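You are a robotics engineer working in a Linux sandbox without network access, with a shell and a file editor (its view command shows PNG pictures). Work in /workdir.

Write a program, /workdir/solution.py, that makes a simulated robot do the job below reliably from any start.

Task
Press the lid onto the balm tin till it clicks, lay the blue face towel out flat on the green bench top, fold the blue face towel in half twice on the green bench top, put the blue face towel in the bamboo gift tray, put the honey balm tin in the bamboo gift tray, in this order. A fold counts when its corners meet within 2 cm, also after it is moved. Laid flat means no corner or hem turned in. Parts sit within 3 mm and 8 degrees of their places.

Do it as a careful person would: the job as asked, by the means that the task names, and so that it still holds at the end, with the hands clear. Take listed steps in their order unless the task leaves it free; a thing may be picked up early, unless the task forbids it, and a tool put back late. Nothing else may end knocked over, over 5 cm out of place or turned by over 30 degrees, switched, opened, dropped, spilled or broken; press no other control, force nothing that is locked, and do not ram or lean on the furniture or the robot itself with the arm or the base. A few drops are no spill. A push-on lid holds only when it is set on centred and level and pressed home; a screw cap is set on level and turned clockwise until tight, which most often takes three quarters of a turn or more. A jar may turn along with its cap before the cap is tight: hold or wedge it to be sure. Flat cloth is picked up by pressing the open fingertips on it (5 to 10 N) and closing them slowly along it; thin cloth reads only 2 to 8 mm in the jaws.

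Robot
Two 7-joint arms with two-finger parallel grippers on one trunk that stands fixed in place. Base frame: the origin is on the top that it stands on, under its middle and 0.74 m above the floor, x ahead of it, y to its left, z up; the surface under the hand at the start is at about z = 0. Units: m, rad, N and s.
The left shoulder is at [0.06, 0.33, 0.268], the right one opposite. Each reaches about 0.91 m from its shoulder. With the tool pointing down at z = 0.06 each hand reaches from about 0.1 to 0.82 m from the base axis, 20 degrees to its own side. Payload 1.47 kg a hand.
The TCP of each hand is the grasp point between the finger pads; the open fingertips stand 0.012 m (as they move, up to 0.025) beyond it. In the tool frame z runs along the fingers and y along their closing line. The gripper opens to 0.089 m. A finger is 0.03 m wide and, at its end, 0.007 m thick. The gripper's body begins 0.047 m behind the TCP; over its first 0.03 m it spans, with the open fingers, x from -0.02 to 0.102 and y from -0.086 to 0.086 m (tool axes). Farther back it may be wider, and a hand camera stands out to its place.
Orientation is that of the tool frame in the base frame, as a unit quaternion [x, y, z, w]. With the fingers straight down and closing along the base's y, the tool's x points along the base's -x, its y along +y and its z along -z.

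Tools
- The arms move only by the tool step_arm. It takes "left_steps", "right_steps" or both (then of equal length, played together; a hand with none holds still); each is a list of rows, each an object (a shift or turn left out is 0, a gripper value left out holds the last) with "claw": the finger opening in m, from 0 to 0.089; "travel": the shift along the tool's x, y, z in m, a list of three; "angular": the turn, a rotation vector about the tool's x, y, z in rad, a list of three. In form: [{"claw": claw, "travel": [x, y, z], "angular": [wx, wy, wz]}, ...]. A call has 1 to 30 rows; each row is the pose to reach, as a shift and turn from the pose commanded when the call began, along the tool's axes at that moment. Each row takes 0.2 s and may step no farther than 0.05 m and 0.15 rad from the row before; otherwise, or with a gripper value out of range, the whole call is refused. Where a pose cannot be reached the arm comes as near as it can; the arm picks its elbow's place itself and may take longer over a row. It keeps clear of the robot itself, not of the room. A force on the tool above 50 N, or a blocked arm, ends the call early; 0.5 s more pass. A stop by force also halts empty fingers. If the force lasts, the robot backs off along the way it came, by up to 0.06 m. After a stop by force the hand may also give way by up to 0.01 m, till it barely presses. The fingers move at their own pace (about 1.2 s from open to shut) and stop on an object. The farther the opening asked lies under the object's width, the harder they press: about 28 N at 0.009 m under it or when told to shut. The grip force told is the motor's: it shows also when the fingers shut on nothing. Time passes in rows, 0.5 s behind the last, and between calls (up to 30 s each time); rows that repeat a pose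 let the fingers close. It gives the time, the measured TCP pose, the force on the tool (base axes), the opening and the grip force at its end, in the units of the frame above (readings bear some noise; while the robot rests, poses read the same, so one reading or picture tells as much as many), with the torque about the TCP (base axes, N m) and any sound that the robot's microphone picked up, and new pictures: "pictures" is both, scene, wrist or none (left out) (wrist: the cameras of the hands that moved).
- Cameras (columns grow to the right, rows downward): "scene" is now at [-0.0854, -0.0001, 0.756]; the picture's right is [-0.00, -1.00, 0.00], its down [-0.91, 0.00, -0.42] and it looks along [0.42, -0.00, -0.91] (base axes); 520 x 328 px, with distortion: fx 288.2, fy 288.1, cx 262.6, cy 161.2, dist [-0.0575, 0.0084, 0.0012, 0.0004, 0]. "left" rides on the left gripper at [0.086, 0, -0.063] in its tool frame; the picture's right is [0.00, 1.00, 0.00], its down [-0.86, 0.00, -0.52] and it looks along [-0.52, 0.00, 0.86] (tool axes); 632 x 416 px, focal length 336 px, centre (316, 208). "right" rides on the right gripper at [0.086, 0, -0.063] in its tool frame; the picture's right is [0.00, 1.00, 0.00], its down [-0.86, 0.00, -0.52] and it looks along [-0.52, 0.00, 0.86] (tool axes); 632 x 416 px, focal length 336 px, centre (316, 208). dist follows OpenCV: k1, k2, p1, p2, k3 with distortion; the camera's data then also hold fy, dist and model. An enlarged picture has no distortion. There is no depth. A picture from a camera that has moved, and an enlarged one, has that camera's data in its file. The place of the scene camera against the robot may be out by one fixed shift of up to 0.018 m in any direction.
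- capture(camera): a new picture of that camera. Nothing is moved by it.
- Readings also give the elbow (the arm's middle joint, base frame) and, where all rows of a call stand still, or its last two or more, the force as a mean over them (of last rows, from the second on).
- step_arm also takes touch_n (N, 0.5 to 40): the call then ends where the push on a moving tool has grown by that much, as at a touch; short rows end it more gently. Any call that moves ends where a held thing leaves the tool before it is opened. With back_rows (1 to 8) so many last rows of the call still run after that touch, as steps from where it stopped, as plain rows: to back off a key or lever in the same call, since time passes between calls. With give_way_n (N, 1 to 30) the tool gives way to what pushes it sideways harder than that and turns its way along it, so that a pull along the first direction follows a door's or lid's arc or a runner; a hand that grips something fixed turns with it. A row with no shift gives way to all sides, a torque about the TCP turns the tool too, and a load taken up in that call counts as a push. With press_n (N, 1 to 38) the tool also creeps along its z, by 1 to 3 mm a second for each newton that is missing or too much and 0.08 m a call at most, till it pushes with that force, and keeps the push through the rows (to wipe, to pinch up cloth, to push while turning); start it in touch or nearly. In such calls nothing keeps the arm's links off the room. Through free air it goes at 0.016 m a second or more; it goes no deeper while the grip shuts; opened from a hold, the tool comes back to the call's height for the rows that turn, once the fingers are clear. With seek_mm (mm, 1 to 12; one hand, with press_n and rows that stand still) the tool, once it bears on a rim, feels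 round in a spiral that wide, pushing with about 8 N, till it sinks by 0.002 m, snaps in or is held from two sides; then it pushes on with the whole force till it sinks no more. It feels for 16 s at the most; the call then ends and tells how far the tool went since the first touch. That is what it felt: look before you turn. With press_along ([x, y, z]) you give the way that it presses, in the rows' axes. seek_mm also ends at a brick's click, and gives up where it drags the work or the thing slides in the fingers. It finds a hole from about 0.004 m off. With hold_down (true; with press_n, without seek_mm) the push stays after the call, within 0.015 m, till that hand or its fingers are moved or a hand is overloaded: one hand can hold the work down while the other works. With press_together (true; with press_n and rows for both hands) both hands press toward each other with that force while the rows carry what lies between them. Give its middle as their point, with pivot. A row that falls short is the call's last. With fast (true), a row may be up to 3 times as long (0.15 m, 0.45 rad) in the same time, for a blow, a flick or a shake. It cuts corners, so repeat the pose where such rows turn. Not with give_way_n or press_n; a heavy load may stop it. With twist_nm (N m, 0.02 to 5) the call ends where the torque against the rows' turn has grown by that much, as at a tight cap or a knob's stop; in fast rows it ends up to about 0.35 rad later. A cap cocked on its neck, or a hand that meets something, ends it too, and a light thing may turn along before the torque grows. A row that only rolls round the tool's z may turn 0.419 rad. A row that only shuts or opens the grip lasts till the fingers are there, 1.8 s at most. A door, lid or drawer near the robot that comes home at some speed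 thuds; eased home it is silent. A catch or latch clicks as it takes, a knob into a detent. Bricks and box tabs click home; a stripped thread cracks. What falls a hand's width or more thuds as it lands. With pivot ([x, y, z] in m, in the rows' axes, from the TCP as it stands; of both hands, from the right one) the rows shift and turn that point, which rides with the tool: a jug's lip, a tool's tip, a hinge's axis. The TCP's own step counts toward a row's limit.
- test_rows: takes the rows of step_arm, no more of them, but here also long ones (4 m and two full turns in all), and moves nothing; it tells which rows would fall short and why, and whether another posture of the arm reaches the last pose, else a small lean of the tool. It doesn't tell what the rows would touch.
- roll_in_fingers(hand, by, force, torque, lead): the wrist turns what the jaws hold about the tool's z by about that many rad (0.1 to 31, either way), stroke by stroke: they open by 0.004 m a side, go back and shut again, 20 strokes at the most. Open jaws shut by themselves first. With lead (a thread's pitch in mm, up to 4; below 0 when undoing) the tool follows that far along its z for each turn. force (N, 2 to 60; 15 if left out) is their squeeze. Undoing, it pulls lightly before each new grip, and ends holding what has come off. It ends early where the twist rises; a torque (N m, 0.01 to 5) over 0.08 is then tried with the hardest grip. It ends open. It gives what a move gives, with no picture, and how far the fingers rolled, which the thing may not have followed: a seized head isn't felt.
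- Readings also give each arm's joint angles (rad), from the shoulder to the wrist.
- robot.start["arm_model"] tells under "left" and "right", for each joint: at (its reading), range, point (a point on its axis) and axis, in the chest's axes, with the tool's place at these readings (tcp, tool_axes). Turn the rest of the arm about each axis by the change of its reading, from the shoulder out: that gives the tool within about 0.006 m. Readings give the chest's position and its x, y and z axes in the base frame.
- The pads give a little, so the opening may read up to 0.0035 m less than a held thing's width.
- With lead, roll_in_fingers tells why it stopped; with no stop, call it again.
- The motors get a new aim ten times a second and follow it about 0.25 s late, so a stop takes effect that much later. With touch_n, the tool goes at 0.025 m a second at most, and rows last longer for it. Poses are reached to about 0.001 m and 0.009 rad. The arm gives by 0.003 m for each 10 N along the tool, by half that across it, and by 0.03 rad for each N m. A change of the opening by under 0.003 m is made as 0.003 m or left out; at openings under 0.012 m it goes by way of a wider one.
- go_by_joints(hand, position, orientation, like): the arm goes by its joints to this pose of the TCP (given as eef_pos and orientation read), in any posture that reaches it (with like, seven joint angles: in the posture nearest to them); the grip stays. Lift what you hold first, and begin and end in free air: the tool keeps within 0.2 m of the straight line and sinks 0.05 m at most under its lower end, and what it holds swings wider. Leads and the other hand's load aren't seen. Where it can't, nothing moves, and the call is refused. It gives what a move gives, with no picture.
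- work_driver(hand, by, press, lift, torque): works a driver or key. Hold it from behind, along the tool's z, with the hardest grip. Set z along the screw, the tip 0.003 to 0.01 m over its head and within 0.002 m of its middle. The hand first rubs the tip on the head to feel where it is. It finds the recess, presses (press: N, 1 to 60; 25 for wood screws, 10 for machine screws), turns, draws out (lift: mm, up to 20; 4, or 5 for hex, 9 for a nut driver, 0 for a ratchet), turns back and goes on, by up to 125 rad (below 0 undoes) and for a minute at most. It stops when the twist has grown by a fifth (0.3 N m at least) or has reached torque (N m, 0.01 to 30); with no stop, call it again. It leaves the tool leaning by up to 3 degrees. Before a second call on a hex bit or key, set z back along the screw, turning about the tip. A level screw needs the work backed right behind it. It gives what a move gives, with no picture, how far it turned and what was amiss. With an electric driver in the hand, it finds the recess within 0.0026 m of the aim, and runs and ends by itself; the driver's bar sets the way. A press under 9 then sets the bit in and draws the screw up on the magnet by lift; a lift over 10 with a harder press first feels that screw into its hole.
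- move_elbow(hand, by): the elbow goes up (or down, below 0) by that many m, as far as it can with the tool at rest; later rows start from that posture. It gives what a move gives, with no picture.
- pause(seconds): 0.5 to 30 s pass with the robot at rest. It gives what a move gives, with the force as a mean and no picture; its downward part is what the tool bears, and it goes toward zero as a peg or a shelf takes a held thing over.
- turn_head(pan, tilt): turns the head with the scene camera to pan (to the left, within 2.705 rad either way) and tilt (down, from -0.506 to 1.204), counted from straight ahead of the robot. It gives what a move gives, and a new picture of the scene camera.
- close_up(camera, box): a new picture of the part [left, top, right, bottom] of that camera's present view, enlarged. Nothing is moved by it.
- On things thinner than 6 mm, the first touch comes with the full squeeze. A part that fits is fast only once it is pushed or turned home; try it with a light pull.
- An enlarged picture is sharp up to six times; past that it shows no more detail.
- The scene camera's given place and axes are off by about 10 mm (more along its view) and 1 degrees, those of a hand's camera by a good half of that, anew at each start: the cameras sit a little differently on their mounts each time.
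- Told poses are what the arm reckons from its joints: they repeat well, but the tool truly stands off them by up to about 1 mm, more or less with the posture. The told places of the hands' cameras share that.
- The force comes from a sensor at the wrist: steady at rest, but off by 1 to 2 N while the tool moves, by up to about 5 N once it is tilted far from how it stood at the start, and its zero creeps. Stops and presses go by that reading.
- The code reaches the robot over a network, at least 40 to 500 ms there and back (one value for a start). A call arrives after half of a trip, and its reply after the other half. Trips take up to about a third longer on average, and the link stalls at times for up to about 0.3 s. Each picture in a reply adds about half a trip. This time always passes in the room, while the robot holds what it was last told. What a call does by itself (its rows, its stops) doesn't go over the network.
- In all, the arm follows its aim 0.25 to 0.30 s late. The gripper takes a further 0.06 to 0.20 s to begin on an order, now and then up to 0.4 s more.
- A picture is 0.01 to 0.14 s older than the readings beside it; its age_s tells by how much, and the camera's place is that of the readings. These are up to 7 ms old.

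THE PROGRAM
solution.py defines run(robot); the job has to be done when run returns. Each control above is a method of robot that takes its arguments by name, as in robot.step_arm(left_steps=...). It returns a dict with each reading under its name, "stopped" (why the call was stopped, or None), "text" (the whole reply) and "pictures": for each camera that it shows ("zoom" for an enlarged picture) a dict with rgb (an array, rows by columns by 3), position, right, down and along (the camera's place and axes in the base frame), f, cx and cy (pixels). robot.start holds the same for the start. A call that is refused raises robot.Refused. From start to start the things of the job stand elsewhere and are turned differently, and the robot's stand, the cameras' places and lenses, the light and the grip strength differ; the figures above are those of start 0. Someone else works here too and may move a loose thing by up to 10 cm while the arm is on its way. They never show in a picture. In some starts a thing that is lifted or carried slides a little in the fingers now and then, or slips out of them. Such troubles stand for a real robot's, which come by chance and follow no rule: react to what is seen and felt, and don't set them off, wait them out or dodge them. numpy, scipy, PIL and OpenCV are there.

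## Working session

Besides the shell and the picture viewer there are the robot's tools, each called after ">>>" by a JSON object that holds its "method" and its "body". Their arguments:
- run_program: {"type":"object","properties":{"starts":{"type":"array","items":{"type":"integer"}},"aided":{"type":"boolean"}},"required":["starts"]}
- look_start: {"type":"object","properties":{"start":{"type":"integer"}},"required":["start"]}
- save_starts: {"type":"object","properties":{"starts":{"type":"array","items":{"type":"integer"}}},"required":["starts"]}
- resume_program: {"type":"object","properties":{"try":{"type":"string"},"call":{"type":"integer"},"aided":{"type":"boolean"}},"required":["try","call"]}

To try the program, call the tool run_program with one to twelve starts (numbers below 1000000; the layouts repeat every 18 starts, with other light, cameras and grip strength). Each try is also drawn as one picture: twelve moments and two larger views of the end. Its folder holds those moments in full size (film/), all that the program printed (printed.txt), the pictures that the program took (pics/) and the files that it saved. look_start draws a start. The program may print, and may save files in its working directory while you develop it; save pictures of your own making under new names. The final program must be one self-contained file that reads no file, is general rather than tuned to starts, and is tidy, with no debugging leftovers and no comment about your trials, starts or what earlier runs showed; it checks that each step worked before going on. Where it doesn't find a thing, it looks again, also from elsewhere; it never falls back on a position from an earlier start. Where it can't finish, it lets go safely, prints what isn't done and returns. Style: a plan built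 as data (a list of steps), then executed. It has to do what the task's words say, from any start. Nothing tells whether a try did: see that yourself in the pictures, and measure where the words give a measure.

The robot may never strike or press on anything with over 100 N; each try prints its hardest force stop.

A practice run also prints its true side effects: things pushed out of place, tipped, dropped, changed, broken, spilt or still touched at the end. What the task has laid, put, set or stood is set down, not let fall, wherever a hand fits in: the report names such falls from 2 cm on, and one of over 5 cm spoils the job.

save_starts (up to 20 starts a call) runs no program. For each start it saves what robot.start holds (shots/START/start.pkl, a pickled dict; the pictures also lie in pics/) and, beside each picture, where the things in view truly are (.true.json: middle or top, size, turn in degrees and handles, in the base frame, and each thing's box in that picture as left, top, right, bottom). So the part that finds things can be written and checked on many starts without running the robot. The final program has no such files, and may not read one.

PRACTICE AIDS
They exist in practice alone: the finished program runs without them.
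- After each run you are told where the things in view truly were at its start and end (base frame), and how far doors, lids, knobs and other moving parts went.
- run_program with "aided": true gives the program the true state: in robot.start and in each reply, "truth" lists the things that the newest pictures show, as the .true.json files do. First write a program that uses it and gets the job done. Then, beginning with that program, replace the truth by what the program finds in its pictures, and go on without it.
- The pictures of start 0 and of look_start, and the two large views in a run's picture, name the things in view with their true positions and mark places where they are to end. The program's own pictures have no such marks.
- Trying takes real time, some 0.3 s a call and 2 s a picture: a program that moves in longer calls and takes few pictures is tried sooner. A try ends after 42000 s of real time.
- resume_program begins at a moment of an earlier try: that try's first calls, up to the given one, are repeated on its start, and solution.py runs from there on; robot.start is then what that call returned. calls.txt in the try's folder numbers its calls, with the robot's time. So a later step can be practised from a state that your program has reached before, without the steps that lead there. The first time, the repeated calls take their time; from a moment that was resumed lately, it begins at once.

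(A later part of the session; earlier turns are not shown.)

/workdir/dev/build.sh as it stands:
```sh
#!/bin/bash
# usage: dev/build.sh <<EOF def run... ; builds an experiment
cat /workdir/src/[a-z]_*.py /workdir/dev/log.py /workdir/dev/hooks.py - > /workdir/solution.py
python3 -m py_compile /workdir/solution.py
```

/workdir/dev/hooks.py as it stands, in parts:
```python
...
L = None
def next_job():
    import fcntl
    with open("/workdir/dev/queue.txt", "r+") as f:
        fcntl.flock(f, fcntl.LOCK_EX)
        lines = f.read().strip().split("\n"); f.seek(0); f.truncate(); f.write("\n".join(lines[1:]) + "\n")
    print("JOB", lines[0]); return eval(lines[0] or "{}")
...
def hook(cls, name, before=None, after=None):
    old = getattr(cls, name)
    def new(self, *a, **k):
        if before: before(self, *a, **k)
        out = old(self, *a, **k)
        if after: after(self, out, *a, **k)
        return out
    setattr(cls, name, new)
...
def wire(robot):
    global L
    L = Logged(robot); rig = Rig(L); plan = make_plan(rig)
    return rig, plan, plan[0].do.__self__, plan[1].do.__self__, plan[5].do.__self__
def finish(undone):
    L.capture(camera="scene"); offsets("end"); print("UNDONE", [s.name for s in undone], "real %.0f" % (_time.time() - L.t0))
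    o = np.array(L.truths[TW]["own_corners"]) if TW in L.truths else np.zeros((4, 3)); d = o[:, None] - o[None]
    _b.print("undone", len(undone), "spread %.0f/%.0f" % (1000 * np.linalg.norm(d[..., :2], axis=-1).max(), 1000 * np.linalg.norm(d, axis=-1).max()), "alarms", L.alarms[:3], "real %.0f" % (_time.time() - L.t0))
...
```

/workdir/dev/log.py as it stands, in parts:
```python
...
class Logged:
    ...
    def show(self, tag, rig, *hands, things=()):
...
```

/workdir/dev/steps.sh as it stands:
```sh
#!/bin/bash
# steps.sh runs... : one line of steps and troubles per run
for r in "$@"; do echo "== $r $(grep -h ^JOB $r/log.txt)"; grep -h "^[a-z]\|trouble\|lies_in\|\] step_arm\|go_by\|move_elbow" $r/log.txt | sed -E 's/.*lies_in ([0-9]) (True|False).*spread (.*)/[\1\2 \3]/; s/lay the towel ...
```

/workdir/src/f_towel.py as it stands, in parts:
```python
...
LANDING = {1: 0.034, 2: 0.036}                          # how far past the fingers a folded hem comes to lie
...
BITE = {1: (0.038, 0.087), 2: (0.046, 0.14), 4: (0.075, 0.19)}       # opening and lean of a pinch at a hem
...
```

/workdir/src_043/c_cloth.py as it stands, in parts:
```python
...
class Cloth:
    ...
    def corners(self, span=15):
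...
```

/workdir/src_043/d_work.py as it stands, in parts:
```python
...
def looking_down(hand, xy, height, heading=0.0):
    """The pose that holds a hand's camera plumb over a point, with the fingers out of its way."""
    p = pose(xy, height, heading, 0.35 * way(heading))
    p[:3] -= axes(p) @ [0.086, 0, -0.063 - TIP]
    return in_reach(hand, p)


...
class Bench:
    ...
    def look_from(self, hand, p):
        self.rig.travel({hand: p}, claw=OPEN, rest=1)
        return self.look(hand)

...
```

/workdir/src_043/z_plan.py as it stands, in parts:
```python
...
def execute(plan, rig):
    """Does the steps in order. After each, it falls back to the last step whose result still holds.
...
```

View /workdir/v/a.png

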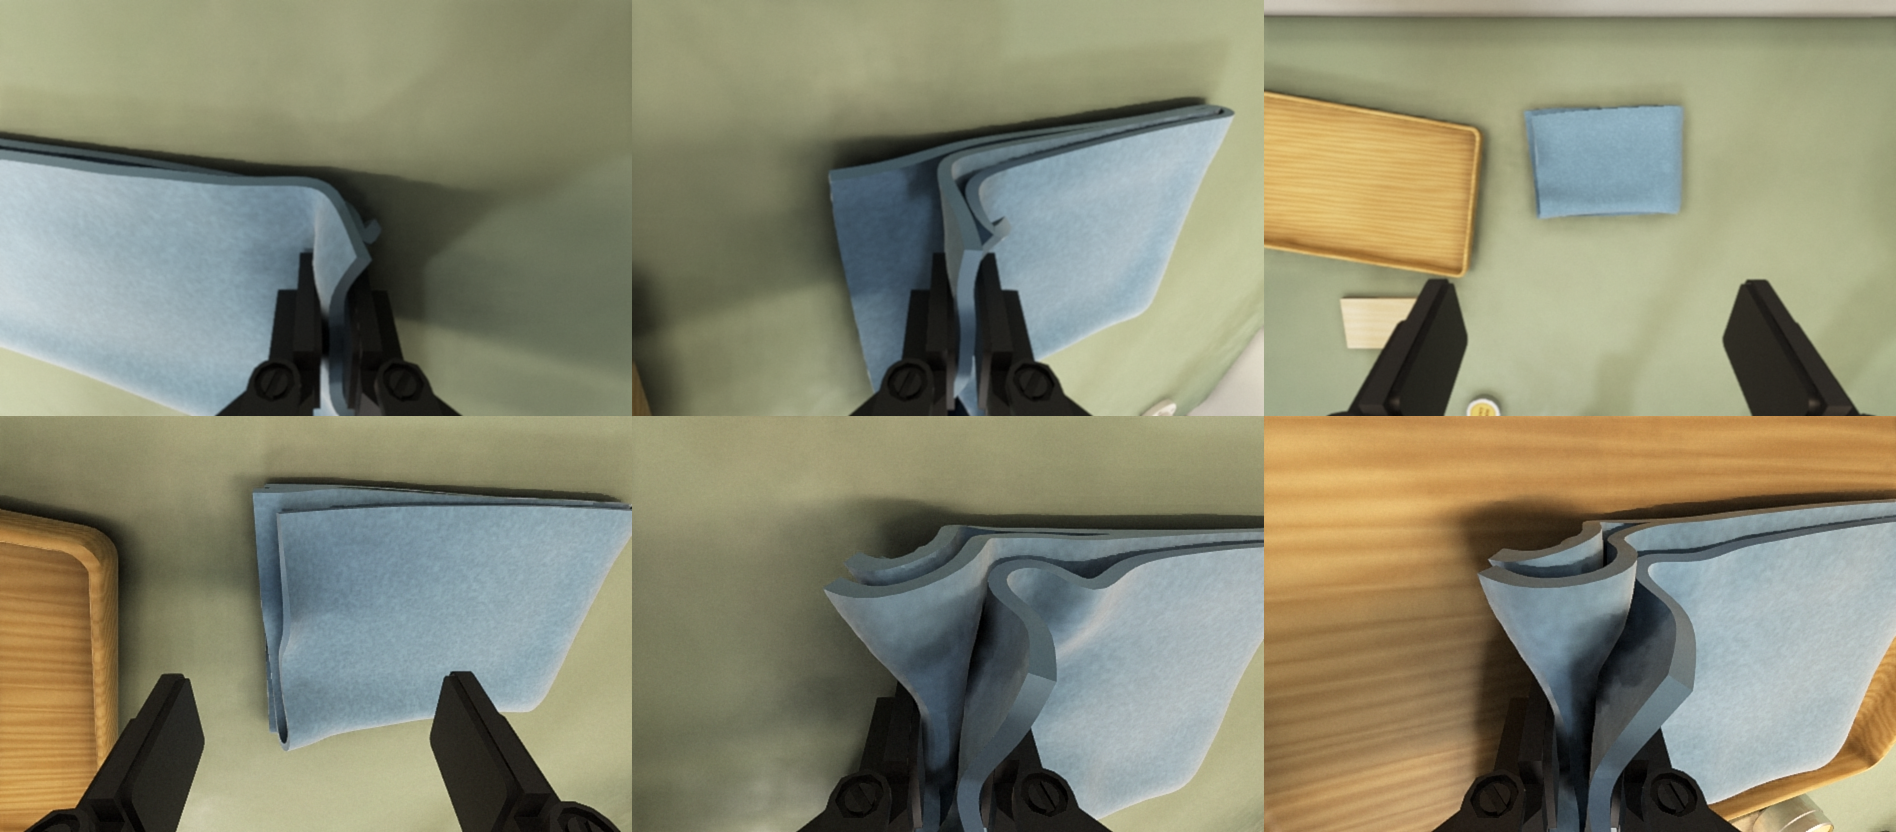

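```bash
cd /workdir && cat >> dev/hooks.py <<'EOF'
def _closeup(w, o, n, *a):
    if n == 4 and w.cloth is not None and w.cloth.spread < 0.4:
        with suppress(Trouble):
            w.bench.look_from("right", looking_down("right", (w.corners[0].place + w.corners[1].place) / 2 + [0, 0.03], 0.24)); L.show("closeup", w.rig)
hook(Towel, "lies_in", after=_closeup)
EOF
cat > dev/full_run.py <<'EOF'
SNAP = True
def run(robot):
    r, plan, b, t, w = wire(robot)
    for k, v in next_job().items():
        globals()[k].update(v)
    plan = [s._replace(tries=min(s.tries, 8 if "flat" in s.name else 3 if "tin" in s.name else 2 if s.name.endswith("half") else 1)) for s in plan]
    finish(execute(plan, r))
EOF
dev/build.sh < dev/full_run.py && python3 - <<'EOF'
a="dict()"; b="dict(BITE={2:(0.056,0.118),4:(0.088,0.165)},LANDING={2:0.045})"
open('/workdir/dev/queue.txt','w').write("\n".join([a,b]*6)+"\n")
EOF
```

```text
(no output)
```

>>> {"method": "run_program", "body": {"starts": [96,98,93,95,100,101,103,105,106,107,90,91], "aided": true}}

```text
start 96: the program ran to its end; ended at 480 s after 247 calls; force stops 0; side effects: none; picture: runs/045_start96/film.png
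truly, at the start (base frame, m): balm tin lid middle [0.065, 0.177, 0.006], turned -65.0 degrees; blue face towel middle [0.399, -0.428, 0.021], its own corners [[0.403, -0.318, 0.02], [0.484, -0.372, 0.003], [0.468, -0.394, 0.016], [0.244, -0.464, 0.003]], 27% lying open; green bench top top [0.315, -0.195, 0.0], turned -90.0 degrees; bamboo gift tray inside top [0.475, 0.096, 0.005], turned -4.0 degrees; honey balm tin middle [0.29, -0.011, 0.021], turned -138.0 degrees; bamboo gift tray middle [0.475, 0.096, 0.014], turned -4.0 degrees; balm board middle [0.241, 0.071, 0.005], turned -78.0 degrees
truly, at the end (base frame, m): balm tin lid middle [0.465, -0.033, 0.027], turned -73.0 degrees; blue face towel middle [0.484, 0.103, 0.019], its own corners [[0.521, 0.198, 0.008], [0.527, 0.214, 0.008], [0.533, 0.222, 0.01], [0.538, 0.213, 0.019]], 25% lying open; green bench top top [0.315, -0.195, 0.0], turned -90.0 degrees; bamboo gift tray inside top [0.475, 0.096, 0.005], turned -4.0 degrees; honey balm tin middle [0.465, -0.033, 0.018], turned -141.0 degrees
undone 0 spread 27/27 alarms [] real 1114

start 98: the program ran to its end; ended at 687 s after 282 calls; force stops 0; side effects: none; picture: runs/045_start98/film.png
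truly, at the start (base frame, m): balm tin lid middle [-0.006, 0.209, 0.006], turned 130.0 degrees; blue face towel middle [0.296, -0.32, 0.021], its own corners [[0.267, -0.212, 0.003], [0.364, -0.243, 0.003], [0.333, -0.261, 0.011], [0.166, -0.358, 0.014]], 26% lying open; green bench top top [0.215, -0.095, 0.0], turned -90.0 degrees; bamboo gift tray inside top [0.373, 0.223, 0.005], turned -2.0 degrees; honey balm tin middle [0.194, 0.184, 0.022], turned -73.0 degrees; bamboo gift tray middle [0.373, 0.223, 0.014], turned -2.0 degrees; balm board middle [0.157, 0.2, 0.005], turned -90.0 degrees
truly, at the end (base frame, m): balm tin lid middle [0.2, 0.06, 0.022], turned -174.0 degrees; blue face towel middle [0.422, -0.327, 0.007], its own corners [[0.287, -0.271, 0.003], [0.493, -0.075, 0.016], [0.258, -0.39, 0.003], [0.476, -0.576, 0.014]], 58% lying open; green bench top top [0.215, -0.095, 0.0], turned -90.0 degrees; bamboo gift tray inside top [0.373, 0.223, 0.005], turned -2.0 degrees; honey balm tin middle [0.2, 0.06, 0.013], turned -87.0 degrees; bamboo gift tray middle [0.373, 0.223, 0.014], turned -2.0 degrees; balm board middle [0.157, 0.2, 0.005], turned -90.0 degrees
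undone 6 spread 501/501 alarms [] real 1965

start 93: the program ran to its end; ended at 170 s after 96 calls; force stops 0; side effects: face towel is still touched; picture: runs/045_start93/film.png
truly, at the start (base frame, m): balm tin lid middle [0.151, 0.538, 0.006], turned -61.0 degrees; blue face towel middle [0.414, -0.185, 0.02], its own corners [[0.368, -0.078, 0.007], [0.47, -0.101, 0.003], [0.469, -0.121, 0.003], [0.298, -0.256, 0.003]], 28% lying open; green bench top top [0.315, 0.105, 0.0], turned -90.0 degrees; bamboo gift tray inside top [0.464, 0.383, 0.005], turned 6.0 degrees; honey balm tin middle [0.227, 0.342, 0.022], turned -132.0 degrees
truly, at the end (base frame, m): balm tin lid middle [0.27, 0.554, 0.022], turned -63.0 degrees; blue face towel middle [0.359, -0.103, 0.016], its own corners [[0.304, -0.108, 0.003], [0.202, -0.043, 0.003], [0.368, -0.153, 0.021], [0.557, -0.141, 0.009]], 35% lying open; green bench top top [0.315, 0.105, 0.0], turned -90.0 degrees; bamboo gift tray inside top [0.464, 0.383, 0.005], turned 6.0 degrees; balm board middle [0.257, 0.4, 0.005], turned -90.0 degrees; bamboo gift tray middle [0.464, 0.383, 0.014], turned 6.0 degrees
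undone 6 spread 368/368 alarms [] real 349

start 95: the program ran to its end; ended at 463 s after 229 calls; force stops 0; side effects: none; picture: runs/045_start95/film.png
truly, at the start (base frame, m): balm tin lid middle [0.23, 0.472, 0.014], turned -87.0 degrees; blue face towel middle [0.325, -0.163, 0.02], its own corners [[0.272, -0.07, 0.012], [0.372, -0.077, 0.003], [0.352, -0.094, 0.022], [0.222, -0.278, 0.003]], 26% lying open; green bench top top [0.315, 0.105, 0.0], turned -90.0 degrees; bamboo gift tray inside top [0.457, 0.433, 0.005], turned 4.0 degrees; honey balm tin middle [0.293, 0.352, 0.022], turned 100.0 degrees; balm board middle [0.257, 0.4, 0.005], turned -90.0 degrees; bamboo gift tray middle [0.457, 0.433, 0.014], turned 4.0 degrees
truly, at the end (base frame, m): balm tin lid middle [0.447, 0.562, 0.027], turned -128.0 degrees; blue face towel middle [0.462, 0.416, 0.018], its own corners [[0.516, 0.493, 0.008], [0.502, 0.537, 0.008], [0.511, 0.534, 0.01], [0.518, 0.531, 0.017]], 26% lying open; green bench top top [0.315, 0.105, 0.0], turned -90.0 degrees; bamboo gift tray inside top [0.457, 0.433, 0.005], turned 4.0 degrees; honey balm tin middle [0.447, 0.562, 0.018], turned -170.0 degrees; bamboo gift tray middle [0.457, 0.433, 0.014], turned 4.0 degrees; balm board middle [0.257, 0.4, 0.005], turned -90.0 degrees
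undone 0 spread 46/46 alarms [] real 1118

start 100: the program ran to its end; ended at 503 s after 268 calls; force stops 0; side effects: none; picture: runs/045_start100/film.png
truly, at the start (base frame, m): balm tin lid middle [0.165, 0.496, 0.006], turned 64.0 degrees; blue face towel middle [0.418, -0.145, 0.021], its own corners [[0.37, -0.051, 0.015], [0.466, -0.057, 0.003], [0.456, -0.074, 0.013], [0.312, -0.262, 0.003]], 26% lying open; green bench top top [0.314, 0.105, 0.0], turned -90.0 degrees; bamboo gift tray inside top [0.457, 0.434, 0.005], turned -1.0 degrees; honey balm tin middle [0.298, 0.31, 0.021], turned 8.0 degrees
truly, at the end (base frame, m): balm tin lid middle [0.458, 0.307, 0.027], turned -169.0 degrees; blue face towel middle [0.458, 0.45, 0.019], its own corners [[0.517, 0.552, 0.013], [0.515, 0.552, 0.008], [0.527, 0.546, 0.026], [0.517, 0.56, 0.016]], 25% lying open; green bench top top [0.314, 0.105, 0.0], turned -90.0 degrees; bamboo gift tray inside top [0.457, 0.434, 0.005], turned -1.0 degrees; honey balm tin middle [0.458, 0.307, 0.018], turned -62.0 degrees; bamboo gift tray middle [0.457, 0.434, 0.014], turned -1.0 degrees; balm board middle [0.257, 0.4, 0.005], turned -90.0 degrees
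undone 0 spread 17/22 alarms [(244, 'stopped in row 5 (left hand): the held thing left the tool; the commanded pose is now the ', [])] real 1147

start 101: the program ran to its end; ended at 421 s after 203 calls; force stops 0; side effects: none; picture: runs/045_start101/film.png
truly, at the start (base frame, m): balm tin lid middle [0.2, 0.346, 0.012], turned -168.0 degrees; blue face towel middle [0.423, -0.347, 0.021], its own corners [[0.429, -0.239, 0.017], [0.511, -0.291, 0.003], [0.494, -0.311, 0.015], [0.277, -0.379, 0.003]], 26% lying open; green bench top top [0.314, 0.005, 0.0], turned -90.0 degrees; bamboo gift tray inside top [0.476, 0.315, 0.005], turned -9.0 degrees; honey balm tin middle [0.252, 0.222, 0.022], turned -105.0 degrees; bamboo gift tray middle [0.476, 0.315, 0.014], turned -9.0 degrees; balm board middle [0.257, 0.3, 0.005], turned -90.0 degrees
truly, at the end (base frame, m): balm tin lid middle [0.459, 0.184, 0.027], turned 93.0 degrees; blue face towel middle [0.475, 0.329, 0.018], its own corners [[0.547, 0.427, 0.013], [0.548, 0.424, 0.008], [0.556, 0.417, 0.026], [0.546, 0.435, 0.017]], 26% lying open; green bench top top [0.314, 0.005, 0.0], turned -90.0 degrees; bamboo gift tray inside top [0.476, 0.315, 0.005], turned -9.0 degrees; honey balm tin middle [0.459, 0.184, 0.018], turned 162.0 degrees; bamboo gift tray middle [0.476, 0.315, 0.014], turned -9.0 degrees; balm board middle [0.257, 0.3, 0.005], turned -90.0 degrees
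undone 0 spread 21/22 alarms [] real 1057

start 103: the program ran to its end; ended at 442 s after 210 calls; force stops 0; side effects: none; picture: runs/045_start103/film.png
truly, at the start (base frame, m): balm tin lid middle [0.139, 0.221, 0.006], turned -169.0 degrees; blue face towel middle [0.412, -0.351, 0.021], its own corners [[0.415, -0.245, 0.018], [0.496, -0.298, 0.003], [0.472, -0.309, 0.01], [0.261, -0.392, 0.003]], 26% lying open; green bench top top [0.315, -0.095, 0.0], turned -90.0 degrees; bamboo gift tray inside top [0.448, 0.195, 0.005], turned 0.0 degrees; honey balm tin middle [0.226, 0.119, 0.022], turned 172.0 degrees; bamboo gift tray middle [0.448, 0.195, 0.014], turned 0.0 degrees; balm board middle [0.257, 0.2, 0.005], turned -90.0 degrees
truly, at the end (base frame, m): balm tin lid middle [0.452, 0.065, 0.027], turned 165.0 degrees; blue face towel middle [0.448, 0.209, 0.019], its own corners [[0.506, 0.3, 0.008], [0.504, 0.307, 0.009], [0.506, 0.313, 0.011], [0.517, 0.308, 0.028]], 26% lying open; green bench top top [0.315, -0.095, 0.0], turned -90.0 degrees; bamboo gift tray inside top [0.448, 0.195, 0.005], turned 0.0 degrees; honey balm tin middle [0.452, 0.065, 0.018], turned 162.0 degrees; bamboo gift tray middle [0.448, 0.195, 0.014], turned 0.0 degrees; balm board middle [0.257, 0.2, 0.005], turned -90.0 degrees
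undone 0 spread 14/24 alarms [(18, 'stopped in row 5 (left hand): the held thing left the tool; the commanded pose is now the ', []), (28, 'stopped in row 5 (left hand): the held thing left the tool; the commanded pose is now the ', [])] real 991

start 105: the program ran to its end; ended at 359 s after 193 calls; force stops 0; side effects: none; picture: runs/045_start105/film.png
truly, at the start (base frame, m): balm tin lid middle [0.133, 0.201, 0.006], turned -60.0 degrees; blue face towel middle [0.35, -0.221, 0.02], its own corners [[0.37, -0.114, 0.006], [0.442, -0.178, 0.003], [0.421, -0.19, 0.009], [0.205, -0.217, 0.003]], 26% lying open; green bench top top [0.265, 0.055, 0.0], turned -90.0 degrees; bamboo gift tray inside top [0.392, 0.381, 0.005], turned 2.0 degrees; honey balm tin middle [0.235, 0.281, 0.022], turned -80.0 degrees; bamboo gift tray middle [0.392, 0.381, 0.014], turned 2.0 degrees; balm board middle [0.207, 0.35, 0.005], turned -90.0 degrees
truly, at the end (base frame, m): balm tin lid middle [0.389, 0.514, 0.027], turned 67.0 degrees; blue face towel middle [0.401, 0.373, 0.019], its own corners [[0.448, 0.482, 0.008], [0.438, 0.484, 0.013], [0.45, 0.487, 0.014], [0.46, 0.477, 0.021]], 26% lying open; green bench top top [0.265, 0.055, 0.0], turned -90.0 degrees; bamboo gift tray inside top [0.392, 0.381, 0.005], turned 2.0 degrees; honey balm tin middle [0.389, 0.514, 0.018], turned 11.0 degrees; bamboo gift tray middle [0.392, 0.381, 0.014], turned 2.0 degrees; balm board middle [0.207, 0.35, 0.005], turned -90.0 degrees
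undone 0 spread 23/24 alarms [(77, 'stopped in row 3 (right hand): the held thing left the tool; the commanded pose is now the', [])] real 915

start 106: the program ran to its end; ended at 417 s after 202 calls; force stops 0; side effects: none; picture: runs/045_start106/film.png
truly, at the start (base frame, m): balm tin lid middle [0.216, 0.497, 0.011], turned 144.0 degrees; blue face towel middle [0.455, -0.187, 0.02], its own corners [[0.449, -0.077, 0.008], [0.534, -0.125, 0.003], [0.518, -0.144, 0.022], [0.303, -0.235, 0.004]], 26% lying open; green bench top top [0.314, 0.105, 0.0], turned -90.0 degrees; bamboo gift tray inside top [0.473, 0.421, 0.005], turned -9.0 degrees; honey balm tin middle [0.29, 0.346, 0.022], turned -84.0 degrees
truly, at the end (base frame, m): balm tin lid middle [0.496, 0.549, 0.027], turned 111.0 degrees; blue face towel middle [0.481, 0.413, 0.018], its own corners [[0.538, 0.498, 0.008], [0.547, 0.514, 0.008], [0.547, 0.521, 0.012], [0.554, 0.507, 0.022]], 26% lying open; green bench top top [0.314, 0.105, 0.0], turned -90.0 degrees; bamboo gift tray inside top [0.473, 0.421, 0.005], turned -9.0 degrees; honey balm tin middle [0.496, 0.549, 0.018], turned 19.0 degrees; bamboo gift tray middle [0.473, 0.421, 0.014], turned -9.0 degrees; balm board middle [0.258, 0.401, 0.005], turned -90.0 degrees
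undone 0 spread 25/25 alarms [] real 1030

start 107: the program ran to its end; ended at 430 s after 223 calls; force stops 0; side effects: none; picture: runs/045_start107/film.png
truly, at the start (base frame, m): balm tin lid middle [0.201, 0.381, 0.012], turned 117.0 degrees; blue face towel middle [0.366, -0.21, 0.021], its own corners [[0.373, -0.101, 0.01], [0.453, -0.156, 0.003], [0.432, -0.176, 0.01], [0.218, -0.235, 0.003]], 25% lying open; green bench top top [0.315, 0.105, 0.0], turned -90.0 degrees; bamboo gift tray inside top [0.465, 0.388, 0.005], turned 5.0 degrees; honey balm tin middle [0.292, 0.317, 0.022], turned 146.0 degrees; balm board middle [0.257, 0.4, 0.005], turned -90.0 degrees
truly, at the end (base frame, m): balm tin lid middle [0.479, 0.268, 0.027], turned -38.0 degrees; blue face towel middle [0.466, 0.404, 0.018], its own corners [[0.518, 0.514, 0.008], [0.51, 0.514, 0.013], [0.518, 0.52, 0.016], [0.529, 0.503, 0.021]], 26% lying open; green bench top top [0.315, 0.105, 0.0], turned -90.0 degrees; bamboo gift tray inside top [0.465, 0.388, 0.005], turned 5.0 degrees; honey balm tin middle [0.479, 0.268, 0.018], turned 98.0 degrees; balm board middle [0.257, 0.4, 0.005], turned -90.0 degrees; bamboo gift tray middle [0.465, 0.388, 0.014], turned 5.0 degrees
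undone 0 spread 22/23 alarms [] real 1042

start 90: the program ran to its end; ended at 433 s after 239 calls; force stops 0; side effects: none; picture: runs/045_start90/film.png
truly, at the start (base frame, m): balm tin lid middle [0.208, 0.346, 0.013], turned -105.0 degrees; blue face towel middle [0.337, -0.326, 0.02], its own corners [[0.337, -0.219, 0.017], [0.42, -0.267, 0.003], [0.398, -0.281, 0.028], [0.184, -0.374, 0.004]], 27% lying open; green bench top top [0.314, 0.005, 0.0], turned -90.0 degrees; bamboo gift tray inside top [0.465, 0.284, 0.005], turned -8.0 degrees; honey balm tin middle [0.287, 0.231, 0.022], turned 96.0 degrees; bamboo gift tray middle [0.465, 0.284, 0.014], turned -8.0 degrees; balm board middle [0.257, 0.3, 0.005], turned -90.0 degrees
truly, at the end (base frame, m): balm tin lid middle [0.484, 0.413, 0.027], turned -72.0 degrees; blue face towel middle [0.465, 0.278, 0.02], its own corners [[0.542, 0.371, 0.03], [0.538, 0.37, 0.015], [0.53, 0.372, 0.008], [0.529, 0.35, 0.008]], 25% lying open; green bench top top [0.314, 0.005, 0.0], turned -90.0 degrees; bamboo gift tray inside top [0.465, 0.284, 0.005], turned -8.0 degrees; honey balm tin middle [0.484, 0.413, 0.018], turned -133.0 degrees; balm board middle [0.257, 0.3, 0.005], turned -90.0 degrees; bamboo gift tray middle [0.465, 0.284, 0.014], turned -8.0 degrees
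undone 0 spread 25/33 alarms [(19, 'stopped in row 14 (left hand): the held thing left the tool; the commanded pose is now the', [])] real 1050

start 91: the program ran to its end; ended at 899 s after 401 calls; force stops 0; side effects: none; picture: runs/045_start91/film.png
truly, at the start (base frame, m): balm tin lid middle [0.097, 0.176, 0.006], turned -11.0 degrees; blue face towel middle [0.435, -0.24, 0.02], its own corners [[0.42, -0.137, 0.019], [0.509, -0.172, 0.003], [0.487, -0.183, 0.029], [0.297, -0.32, 0.003]], 26% lying open; green bench top top [0.315, 0.005, 0.0], turned -90.0 degrees; bamboo gift tray inside top [0.475, 0.335, 0.005], turned -9.0 degrees; honey balm tin middle [0.286, 0.235, 0.022], turned 45.0 degrees; balm board middle [0.257, 0.3, 0.005], turned -90.0 degrees; bamboo gift tray middle [0.475, 0.335, 0.014], turned -9.0 degrees
truly, at the end (base frame, m): balm tin lid middle [0.449, 0.204, 0.032], turned -17.0 degrees; blue face towel middle [0.475, 0.349, 0.017], its own corners [[0.558, 0.438, 0.009], [0.546, 0.448, 0.013], [0.55, 0.447, 0.018], [0.555, 0.433, 0.024]], 26% lying open; green bench top top [0.315, 0.005, 0.0], turned -90.0 degrees; bamboo gift tray inside top [0.475, 0.335, 0.005], turned -9.0 degrees; honey balm tin middle [0.45, 0.194, 0.031], turned -5.0 degrees; bamboo gift tray middle [0.475, 0.335, 0.014], turned -9.0 degrees; balm board middle [0.257, 0.3, 0.005], turned -90.0 degrees
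undone 2 spread 17/21 alarms [(176, 'stopped in row 5 (left hand): the held thing left the tool; the commanded pose is now the ', [])] real 1312
```

```bash
cd /workdir && dev/steps.sh runs/045* | sed -E 's/( gbj)+/ gbj/g' | cut -c1-900; python3 dev/bite.py runs/045*
```

```text
== runs/045_start100 JOB dict(BITE={2:(0.056,0.118),4:(0.088,0.165)},LANDING={2:0.045})
 gbj stand cover press    [58] step_arm  ['heard: snap'] aside L gbj [1False 0.371] L gbj [1False 0.976] L gbj [1True 1.017] F1 gbj [2True 0.508] F2 gbj [4True 0.258] gbj P gbj PT    [244] step_arm stopped in row 5 (left hand): the held thing left the tool; the commanded pose is now the measured one [] !stopped in row 5 (left hand): the held thing left the tool; the commanded pose is now the measured one PT clear 
== runs/045_start101 JOB dict(BITE={2:(0.056,0.118),4:(0.088,0.165)},LANDING={2:0.045})
 gbj stand cover press    [56] step_arm  ['heard: snap'] aside L gbj [1False 0.445] L [1False 0.978] L [1True 1.013] F1 gbj [2True 0.506] F2 [4True 0.256] P gbj PT clear 
== runs/045_start103 JOB dict(BITE={2:(0.056,0.118),4:(0.088,0.165)},LANDING={2:0.045})
 gbj stand    [18] step_arm stopped in row 5 (left hand): the held thing left the tool; the commanded pose is now the measured one [] !stopped in row 5 (left hand): the held thing left the tool; the commanded pose is now the measured one stand    [28] step_arm stopped in row 5 (left hand): the held thing left the tool; the commanded pose is now the measured one [] !stopped in row 5 (left hand): the held thing left the tool; the commanded pose is now the measured one stand cover press    [75] step_arm  ['heard: snap'] aside L [1False 0.493] L gbj [1True 0.980] F1 gbj [2True 0.503] F2 [4True 0.255] P gbj PT gbj clear 
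== runs/045_start105 JOB dict()
 gbj stand cover press    [56] step_arm  ['heard: snap'] aside L    [77] step_arm stopped in row 3 (right hand): the held thing left the tool; the commanded pose is now the measured one [] gbj [1False 0.502] L gbj [1True 1.005] F1 gbj [2True 0.512] F2 [4True 0.259] P PT clear 
== runs/045_start106 JOB dict()
 gbj stand cover press    [58] step_arm  ['heard: snap'] aside L gbj [1False 0.424] L gbj [1True 0.988] F1 gbj [2True 0.505] F2 [4True 0.255] gbj P PT clear 
== runs/045_start107 JOB dict(BITE={2:(0.056,0.118),4:(0.088,0.165)},LANDING={2:0.045})
 gbj stand cover !the left hand holds neither tin nor lid cover press    [66] step_arm  ['heard: snap'] aside L gbj [1False 0.487] L gbj [1True 1.002] F1 gbj [2True 0.510] F2 [4True 0.261] P gbj PT clear 
== runs/045_start90 JOB dict()
 gbj stand    [19] step_arm stopped in row 14 (left hand): the held thing left the tool; the commanded pose is now the measured one [] !stopped in row 14 (left hand): the held thing left the tool; the commanded pose is now the measured one stand !the left hand holds neither tin nor lid stand cover press    [75] step_arm  ['heard: snap'] aside L gbj [1False 0.352] L [1False 0.604] L gbj [1True 1.016] F1 [2True 0.509] F2 [4True 0.254] P gbj PT clear 
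== runs/045_start91 JOB dict(BITE={2:(0.056,0.118),4:(0.088,0.165)},LANDING={2:0.045})
 gbj stand cover press    [57] step_arm  ['heard: snap'] aside L [1False 0.426] L [1True 1.005] F1 [2True 0.510] F2 [4True 0.254] P gbj PT    [176] step_arm stopped in row 5 (left hand): the held thing left the tool; the commanded pose is now the measured one [] !stopped in row 5 (left hand): the held thing left the tool; the commanded pose is now the measured one PT gbj !the lid is not where it showed PT gbj !the lid is not where it showed !the lid is not where it showed 
== runs/045_start93 JOB dict()
 gbj stand cover press    [54] step_arm  ['heard: snap'] aside L gbj [1False 0.363] L !the right arm would come too near to a wall !the right arm would come too near to a wall !the right arm would come too near to a wall L !the right arm would come too near to a wall !the right arm would come too near to a wall !the right arm would come too near to a wall L !the right arm would come too near to a wall !the right arm would come too near to a wall !the right arm would come too near to a wall L !the right arm would come too near to a wall !the right arm would come too near to a wall !the right arm would come too near to a wall L !the right arm would come too near to a wall !the right arm would come too near to a wall !the right arm would come too near to a wall L !the right arm would come too near to a wall !the right arm would come too near to a wall !the right arm would come too near to a
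== runs/045_start95 JOB dict()
 gbj stand cover press    [59] step_arm  ['heard: snap'] aside L gbj [1False 0.477] L gbj [1False 0.990] L gbj [1True 1.002] F1 gbj [2True 0.506] F2 [4True 0.254] gbj P gbj PT clear 
== runs/045_start96 JOB dict(BITE={2:(0.056,0.118),4:(0.088,0.165)},LANDING={2:0.045})
 gbj stand cover press    [73] step_arm  ['heard: snap'] aside L gbj [1False 0.439] L gbj [1False 0.977] L [1True 1.003] F1 gbj [2True 0.503] F2 [4True 0.258] P gbj PT clear 
== runs/045_start98 JOB dict()
 gbj stand cover press    [58] step_arm  ['heard: snap'] aside aside L gbj [1False 0.303] L [1False 0.241] L gbj [1False 0.275] L [1False 0.363] L gbj [1False 0.314] L gbj [1False 0.275] L gbj [1False 0.268] L gbj [1False 0.580] 
045_start100 w  9.3 g 23 z  5 in 42 dragB  4 A  4 biteC 46 D 39 | w  8.1 g 22 moved B -4 | land C  41 D  57 | minus bite C  -4 D  19
045_start101 w  8.8 g 26 z  5 in 41 dragB  5 A  6 biteC 46 D 37 | w  8.0 g 24 moved B -6 | land C  43 D  58 | minus bite C  -2 D  22
045_start103 w  9.6 g 26 z  4 in 41 dragB  3 A  3 biteC 44 D 39 | w  8.8 g 22 moved B -5 | land C  42 D  55 | minus bite C  -2 D  16
045_start105 w  9.7 g 28 z  5 in 28 dragB  3 A  4 biteC 31 D 31 | w  7.7 g 23 moved B -3 | land C  29 D  41 | minus bite C  -1 D  10
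045_start106 w  9.2 g 26 z  4 in 31 dragB  2 A  2 biteC 33 D 32 | w  7.6 g 21 moved B -4 | land C  27 D  43 | minus bite C  -7 D  11
045_start107 w  8.4 g 25 z  5 in 41 dragB  2 A  2 biteC 43 D 42 | w  8.1 g 23 moved B -5 | land C  41 D  59 | minus bite C  -2 D  17
045_start90 w  7.4 g 17 z  4 in 28 dragB  3 A  3 biteC 31 D 23 | w  7.0 g 16 moved B  0 | land C  31 D  35 | minus bite C  -0 D  12
045_start91 w  9.2 g 28 z  7 in 41 dragB  3 A  2 biteC 44 D 37 | w  7.6 g 25 moved B -8 | land C  44 D  57 | minus bite C   0 D  20
045_start95 w 11.6 g 26 z  4 in 31 dragB  2 A  2 biteC 33 D 28 | w 11.6 g 26 moved B -4 | land C  29 D  37 | minus bite C  -3 D  10
045_start96 w  8.8 g 28 z  4 in 44 dragB  3 A  3 biteC 47 D 39 | w  8.0 g 27 moved B -6 | land C  42 D  56 | minus bite C  -4 D  18
```

```bash
cd /workdir && python3 dev/folds.py runs/045* | grep -v "^  end" | cut -c1-190; python3 dev/packs.py runs/045*
```

```text
== runs/045_start100
  fold1 True [('0.0049', '22.7'), ('0.0072', '3.4')] A-B ( -2   6 z19) D-C (  1   7 z17) B [581.  99.] C [ 578. -318.] [('0.144 0.421 0.148 0.42 ', '0.0028')]
  lies4  True [('0.0093', '22.9')] A (  0   7 z 9) D (  0  15 z16) C (  4  -1 z23) Bz 3 max 16 [('0.15  0.214 0.151 0.203', '0.0047')]
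  packed True [('0.0177', '22.4')] A (  2   0 z13) D (  2   8 z16) C ( 12  -6 z26) Bz 8 max 17 
  packed True [('0.0177', '22.4')] A (  2   0 z13) D (  2   8 z16) C ( 12  -6 z26) Bz 8 max 17 
== runs/045_start101
  fold1 True [('0.0045', '26.0'), ('0.0045', '26.2')] A-B ( -4   8 z17) D-C ( -3  10 z12) B [571.  53.] C [ 578. -364.] [('0.144 0.423 0.148 0.416', '0.0040')]
  lies4  True [('0.0088', '26.0')] A ( -2   8 z 9) D ( -6  16 z13) C (  1   1 z23) Bz 3 max 17 [('0.149 0.214 0.151 0.201', '0.0083')]
  packed True [('0.0168', '24.9')] A ( -1   3 z13) D ( -2  11 z17) C (  8  -7 z26) Bz 8 max 21 
== runs/045_start103
  fold1 True [('0.0039', '28.0'), ('0.0044', '27.9')] A-B ( -4   2 z12) D-C ( -6   5 z21) B [573. -49.] C [ 611. -463.] [('0.147 0.416 0.145 0.417', '0.0055')]
  lies4  True [('0.0096', '25.8')] A ( -4   2 z 8) D ( -3  10 z13) C (  4  -2 z20) Bz 3 max 14 [('0.147 0.213 0.15  0.204', '0.0060')]
  packed True [('0.0179', '26.1')] A ( -2   7 z 9) D (  0  13 z11) C ( 11   8 z28) Bz 8 max 14 
== runs/045_start105
  fold1 True [('0.0035', '28.2'), ('0.0064', '3.9')] A-B ( -6  -1 z13) D-C ( -2   1 z18) B [551. 138.] C [ 539. -278.] [('0.15  0.418 0.147 0.42 ', '0.0058')]
  lies4  True [('0.0097', '27.7')] A ( -7  -1 z10) D (  1   3 z14) C (  6  -9 z20) Bz 5 max 15 [('0.154 0.207 0.152 0.204', '0.0071')]
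  packed True [('0.0143', '24.0')] A (-10   2 z13) D (  2   5 z14) C ( 12  -5 z21) Bz 8 max 23 
== runs/045_start106
  fold1 True [('0.0053', '5.1'), ('0.0044', '27.7')] A-B (  1  -1 z12) D-C ( -2   1 z14) B [576. 107.] C [ 589. -309.] [('0.145 0.418 0.147 0.419', '0.0028')]
  lies4  True [('0.0092', '25.8')] A (  2  -1 z 9) D (  1   7 z14) C (  6  -9 z24) Bz 3 max 17 [('0.149 0.212 0.149 0.202', '0.0051')]
  packed True [('0.0132', '27.4')] A (  9  16 z 8) D (  9  23 z12) C ( 16   9 z22) Bz 8 max 25 
== runs/045_start107
  fold1 True [('0.0039', '28.0'), ('0.0045', '28.3')] A-B ( -3  -2 z13) D-C ( -1   1 z16) B [586. 108.] C [ 571. -309.] [('0.147 0.417 0.148 0.421', '0.0043')]
  lies4  True [('0.0084', '24.7')] A ( -3  -2 z 9) D (  2   9 z15) C (  6  -9 z21) Bz 4 max 18 [('0.152 0.213 0.152 0.204', '0.0058')]
  packed True [('0.0171', '27.8')] A ( -8   0 z13) D (  0   6 z16) C ( 11 -11 z21) Bz 8 max 22 
== runs/045_start90
  fold1 True [('0.0043', '28.3'), ('0.0047', '18.0')] A-B ( -4   7 z13) D-C ( -1   8 z20) B [576.  30.] C [ 577. -385.] [('0.146 0.419 0.148 0.421', '0.0056')]
  lies4  True [('0.0074', '17.1')] A ( -3   6 z 9) D (  3   3 z12) C (  2  -1 z22) Bz 3 max 9 [('0.148 0.208 0.152 0.204', '0.0043')]
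  packed True [('0.0137', '26.9')] A (  1  22 z 8) D (  9  20 z15) C ( 13  21 z30) Bz 8 max 25 
== runs/045_start91
  fold1 True [('0.0052', '18.4'), ('0.0049', '18.6')] A-B ( -4   1 z12) D-C ( -1   6 z16) B [580.  80.] C [ 600. -337.] [('0.147 0.414 0.15  0.42 ', '0.0052')]
  lies4  True [('0.0092', '28.1')] A ( -5   2 z 9) D ( -4   7 z14) C (  1  -6 z21) Bz 3 max 14 [('0.148 0.211 0.152 0.201', '0.0065')]
  packed True [('0.0176', '26.0')] A (-12  10 z13) D ( -8   9 z18) C ( -3  -5 z24) Bz 9 max 17 
  packed True [('0.0176', '26.0')] A (-12  10 z13) D ( -8   9 z18) C ( -3  -5 z24) Bz 9 max 17 
  packed True [('0.0176', '26.0')] A (-12  10 z13) D ( -8   9 z18) C ( -3  -5 z24) Bz 9 max 17 
  packed True [('0.0176', '26.0')] A (-12  10 z13) D ( -8   9 z18) C ( -3  -5 z24) Bz 9 max 17 
== runs/045_start93
== runs/045_start95
  fold1 True [('0.0036', '25.9'), ('0.0043', '26.2')] A-B (  0   3 z11) D-C ( -1   5 z18) B [567. 102.] C [ 574. -315.] [('0.145 0.419 0.146 0.419', '0.0037')]
  lies4  True [('0.0116', '25.6')] A (  0   4 z 9) D (  4   3 z14) C (  6  -5 z22) Bz 3 max 11 [('0.152 0.206 0.15  0.202', '0.0048')]
  packed True [('0.0139', '25.7')] A (-14  44 z 8) D ( -5  41 z10) C (  2  38 z17) Bz 8 max 46 
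== runs/045_start96
  fold1 True [('0.0047', '9.0'), ('0.0045', '28.0')] A-B ( -1   5 z11) D-C ( -1   8 z19) B [ 571. -148.] C [ 576. -566.] [('0.146 0.419 0.144 0.418', '0.0046')]
  lies4  True [('0.0088', '27.8')] A ( -1   6 z 9) D (  3  12 z14) C (  3  -2 z23) Bz 3 max 14 [('0.15  0.215 0.146 0.208', '0.0055')]
  packed True [('0.0147', '27.8')] A (  6  16 z 8) D ( 12  24 z10) C ( 17  15 z19) Bz 8 max 27 
== runs/045_start98
045_start100 before   B(  0   0  3) A(  0   7  9) D(  0  15 16) C(  4  -1 23)
     pinched w17.7 g22 B( 45  27 -6) A( 48  30  7) D( 46  38 14) C( 57  28 47) in 55
     release w15.9 g19 B( 48  20 -12) A( 49  27  5) D( 46  36 13) C( 58  24 46)
     packed            B(  0   0  8) A(  2   0 13) D(  2   8 16) C( 12  -6 26) B past fingers 65
045_start101 before   B(  0   0  3) A( -2   8  9) D( -6  16 13) C(  1   1 23)
     pinched w16.8 g25 B( 42  31 -6) A( 45  33  7) D( 41  38 14) C( 54  29 48) in 58
     release w15.7 g21 B( 50  14 -12) A( 51  23  4) D( 47  30 13) C( 59  19 47)
     packed            B(  0   0  8) A( -1   3 13) D( -2  11 17) C(  8  -7 26) B past fingers 61
045_start103 before   B(  0   0  3) A( -4   2  8) D( -3  10 13) C(  4  -2 20)
     pinched w17.9 g26 B( 45  34 -2) A( 39  33 12) D( 42  36 23) C( 56   6 64) in 63
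     release w16.1 g22 B( 48  28 -8) A( 42  27 10) D( 45  32 21) C( 55   0 63)
     packed            B(  0   0  8) A( -2   7  9) D(  0  13 11) C( 11   8 28) B past fingers 55
045_start105 before   B(  0   0  5) A( -7  -1 10) D(  1   3 14) C(  6  -9 20)
     pinched w14.3 g24 B( 43  20 -3) A( 39  22  6) D( 51  17 30) C( 53   5 48) in 47
     release w13.6 g23 B( 40  21 -15) A( 38  24  8) D( 49  23 29) C( 52   3 49)
     packed            B(  0   0  8) A(-10   2 13) D(  2   5 14) C( 12  -5 21) B past fingers 53
045_start106 before   B(  0   0  3) A(  2  -1  9) D(  1   7 14) C(  6  -9 24)
     pinched w13.2 g27 B( 44  21 -7) A( 45  24 -1) D( 35  40 16) C( 49  28 33) in 49
     release w12.0 g24 B( 46  14 -14) A( 43  21 -9) D( 43  32 15) C( 54  19 32)
     packed            B(  0   0  8) A(  9  16  8) D(  9  23 12) C( 16   9 22) B past fingers 27
045_start107 before   B(  0   0  4) A( -3  -2  9) D(  2   9 15) C(  6  -9 21)
     pinched w17.1 g28 B( 46  32 -2) A( 42  30 14) D( 46  34 22) C( 60   7 52) in 57
     release w15.6 g23 B( 45  31 -7) A( 39  29 12) D( 40  37 21) C( 60  18 45)
     packed            B(  0   0  8) A( -8   0 13) D(  0   6 16) C( 11 -11 21) B past fingers 69
045_start90 before   B(  0   0  3) A( -3   6  9) D(  3   3 12) C(  2  -1 22)
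     pinched w13.7 g27 B( 42  22 -6) A( 38  24  2) D( 49  27 15) C( 52   7 55) in 48
     release w12.9 g25 B( 42  15 -15) A( 41  17  1) D( 53  18 14) C( 53   0 53)
     packed            B(  0   0  8) A(  1  22  8) D(  9  20 15) C( 13  21 30) B past fingers 21
045_start91 before   B(  0   0  3) A( -5   2  9) D( -4   7 14) C(  1  -6 21)
     pinched w17.6 g26 B( 48  31 -3) A( 43  32  7) D( 47  34 18) C( 57  21 47) in 64
     release w16.0 g22 B( 53  17 -7) A( 48  20  5) D( 52  22 16) C( 60  11 44)
     packed            B(  0   0  9) A(-12  10 13) D( -8   9 18) C( -3  -5 24) B past fingers 55
045_start95 before   B(  0   0  3) A(  0   4  9) D(  4   3 14) C(  6  -5 22)
     pinched w13.9 g26 B( 45  22 -3) A( 41  25  2) D( 47  31 17) C( 52  25 41) in 48
     release w11.9 g21 B( 49  17 -9) A( 36  29 -2) D( 46  32 14) C( 53  23 44)
     packed            B(  0   0  8) A(-14  44  8) D( -5  41 10) C(  2  38 17) B past fingers 16
045_start96 before   B(  0   0  3) A( -1   6  9) D(  3  12 14) C(  3  -2 23)
     pinched w14.7 g28 B( 45  12 -4) A( 45  20  7) D( 44  31 10) C( 47  29 34) in 55
     release w13.5 g26 B( 45   7 -5) A( 47  14  7) D( 46  25 10) C( 49  23 35)
     packed            B(  0   0  8) A(  6  16  8) D( 12  24 10) C( 17  15 19) B past fingers 46
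```

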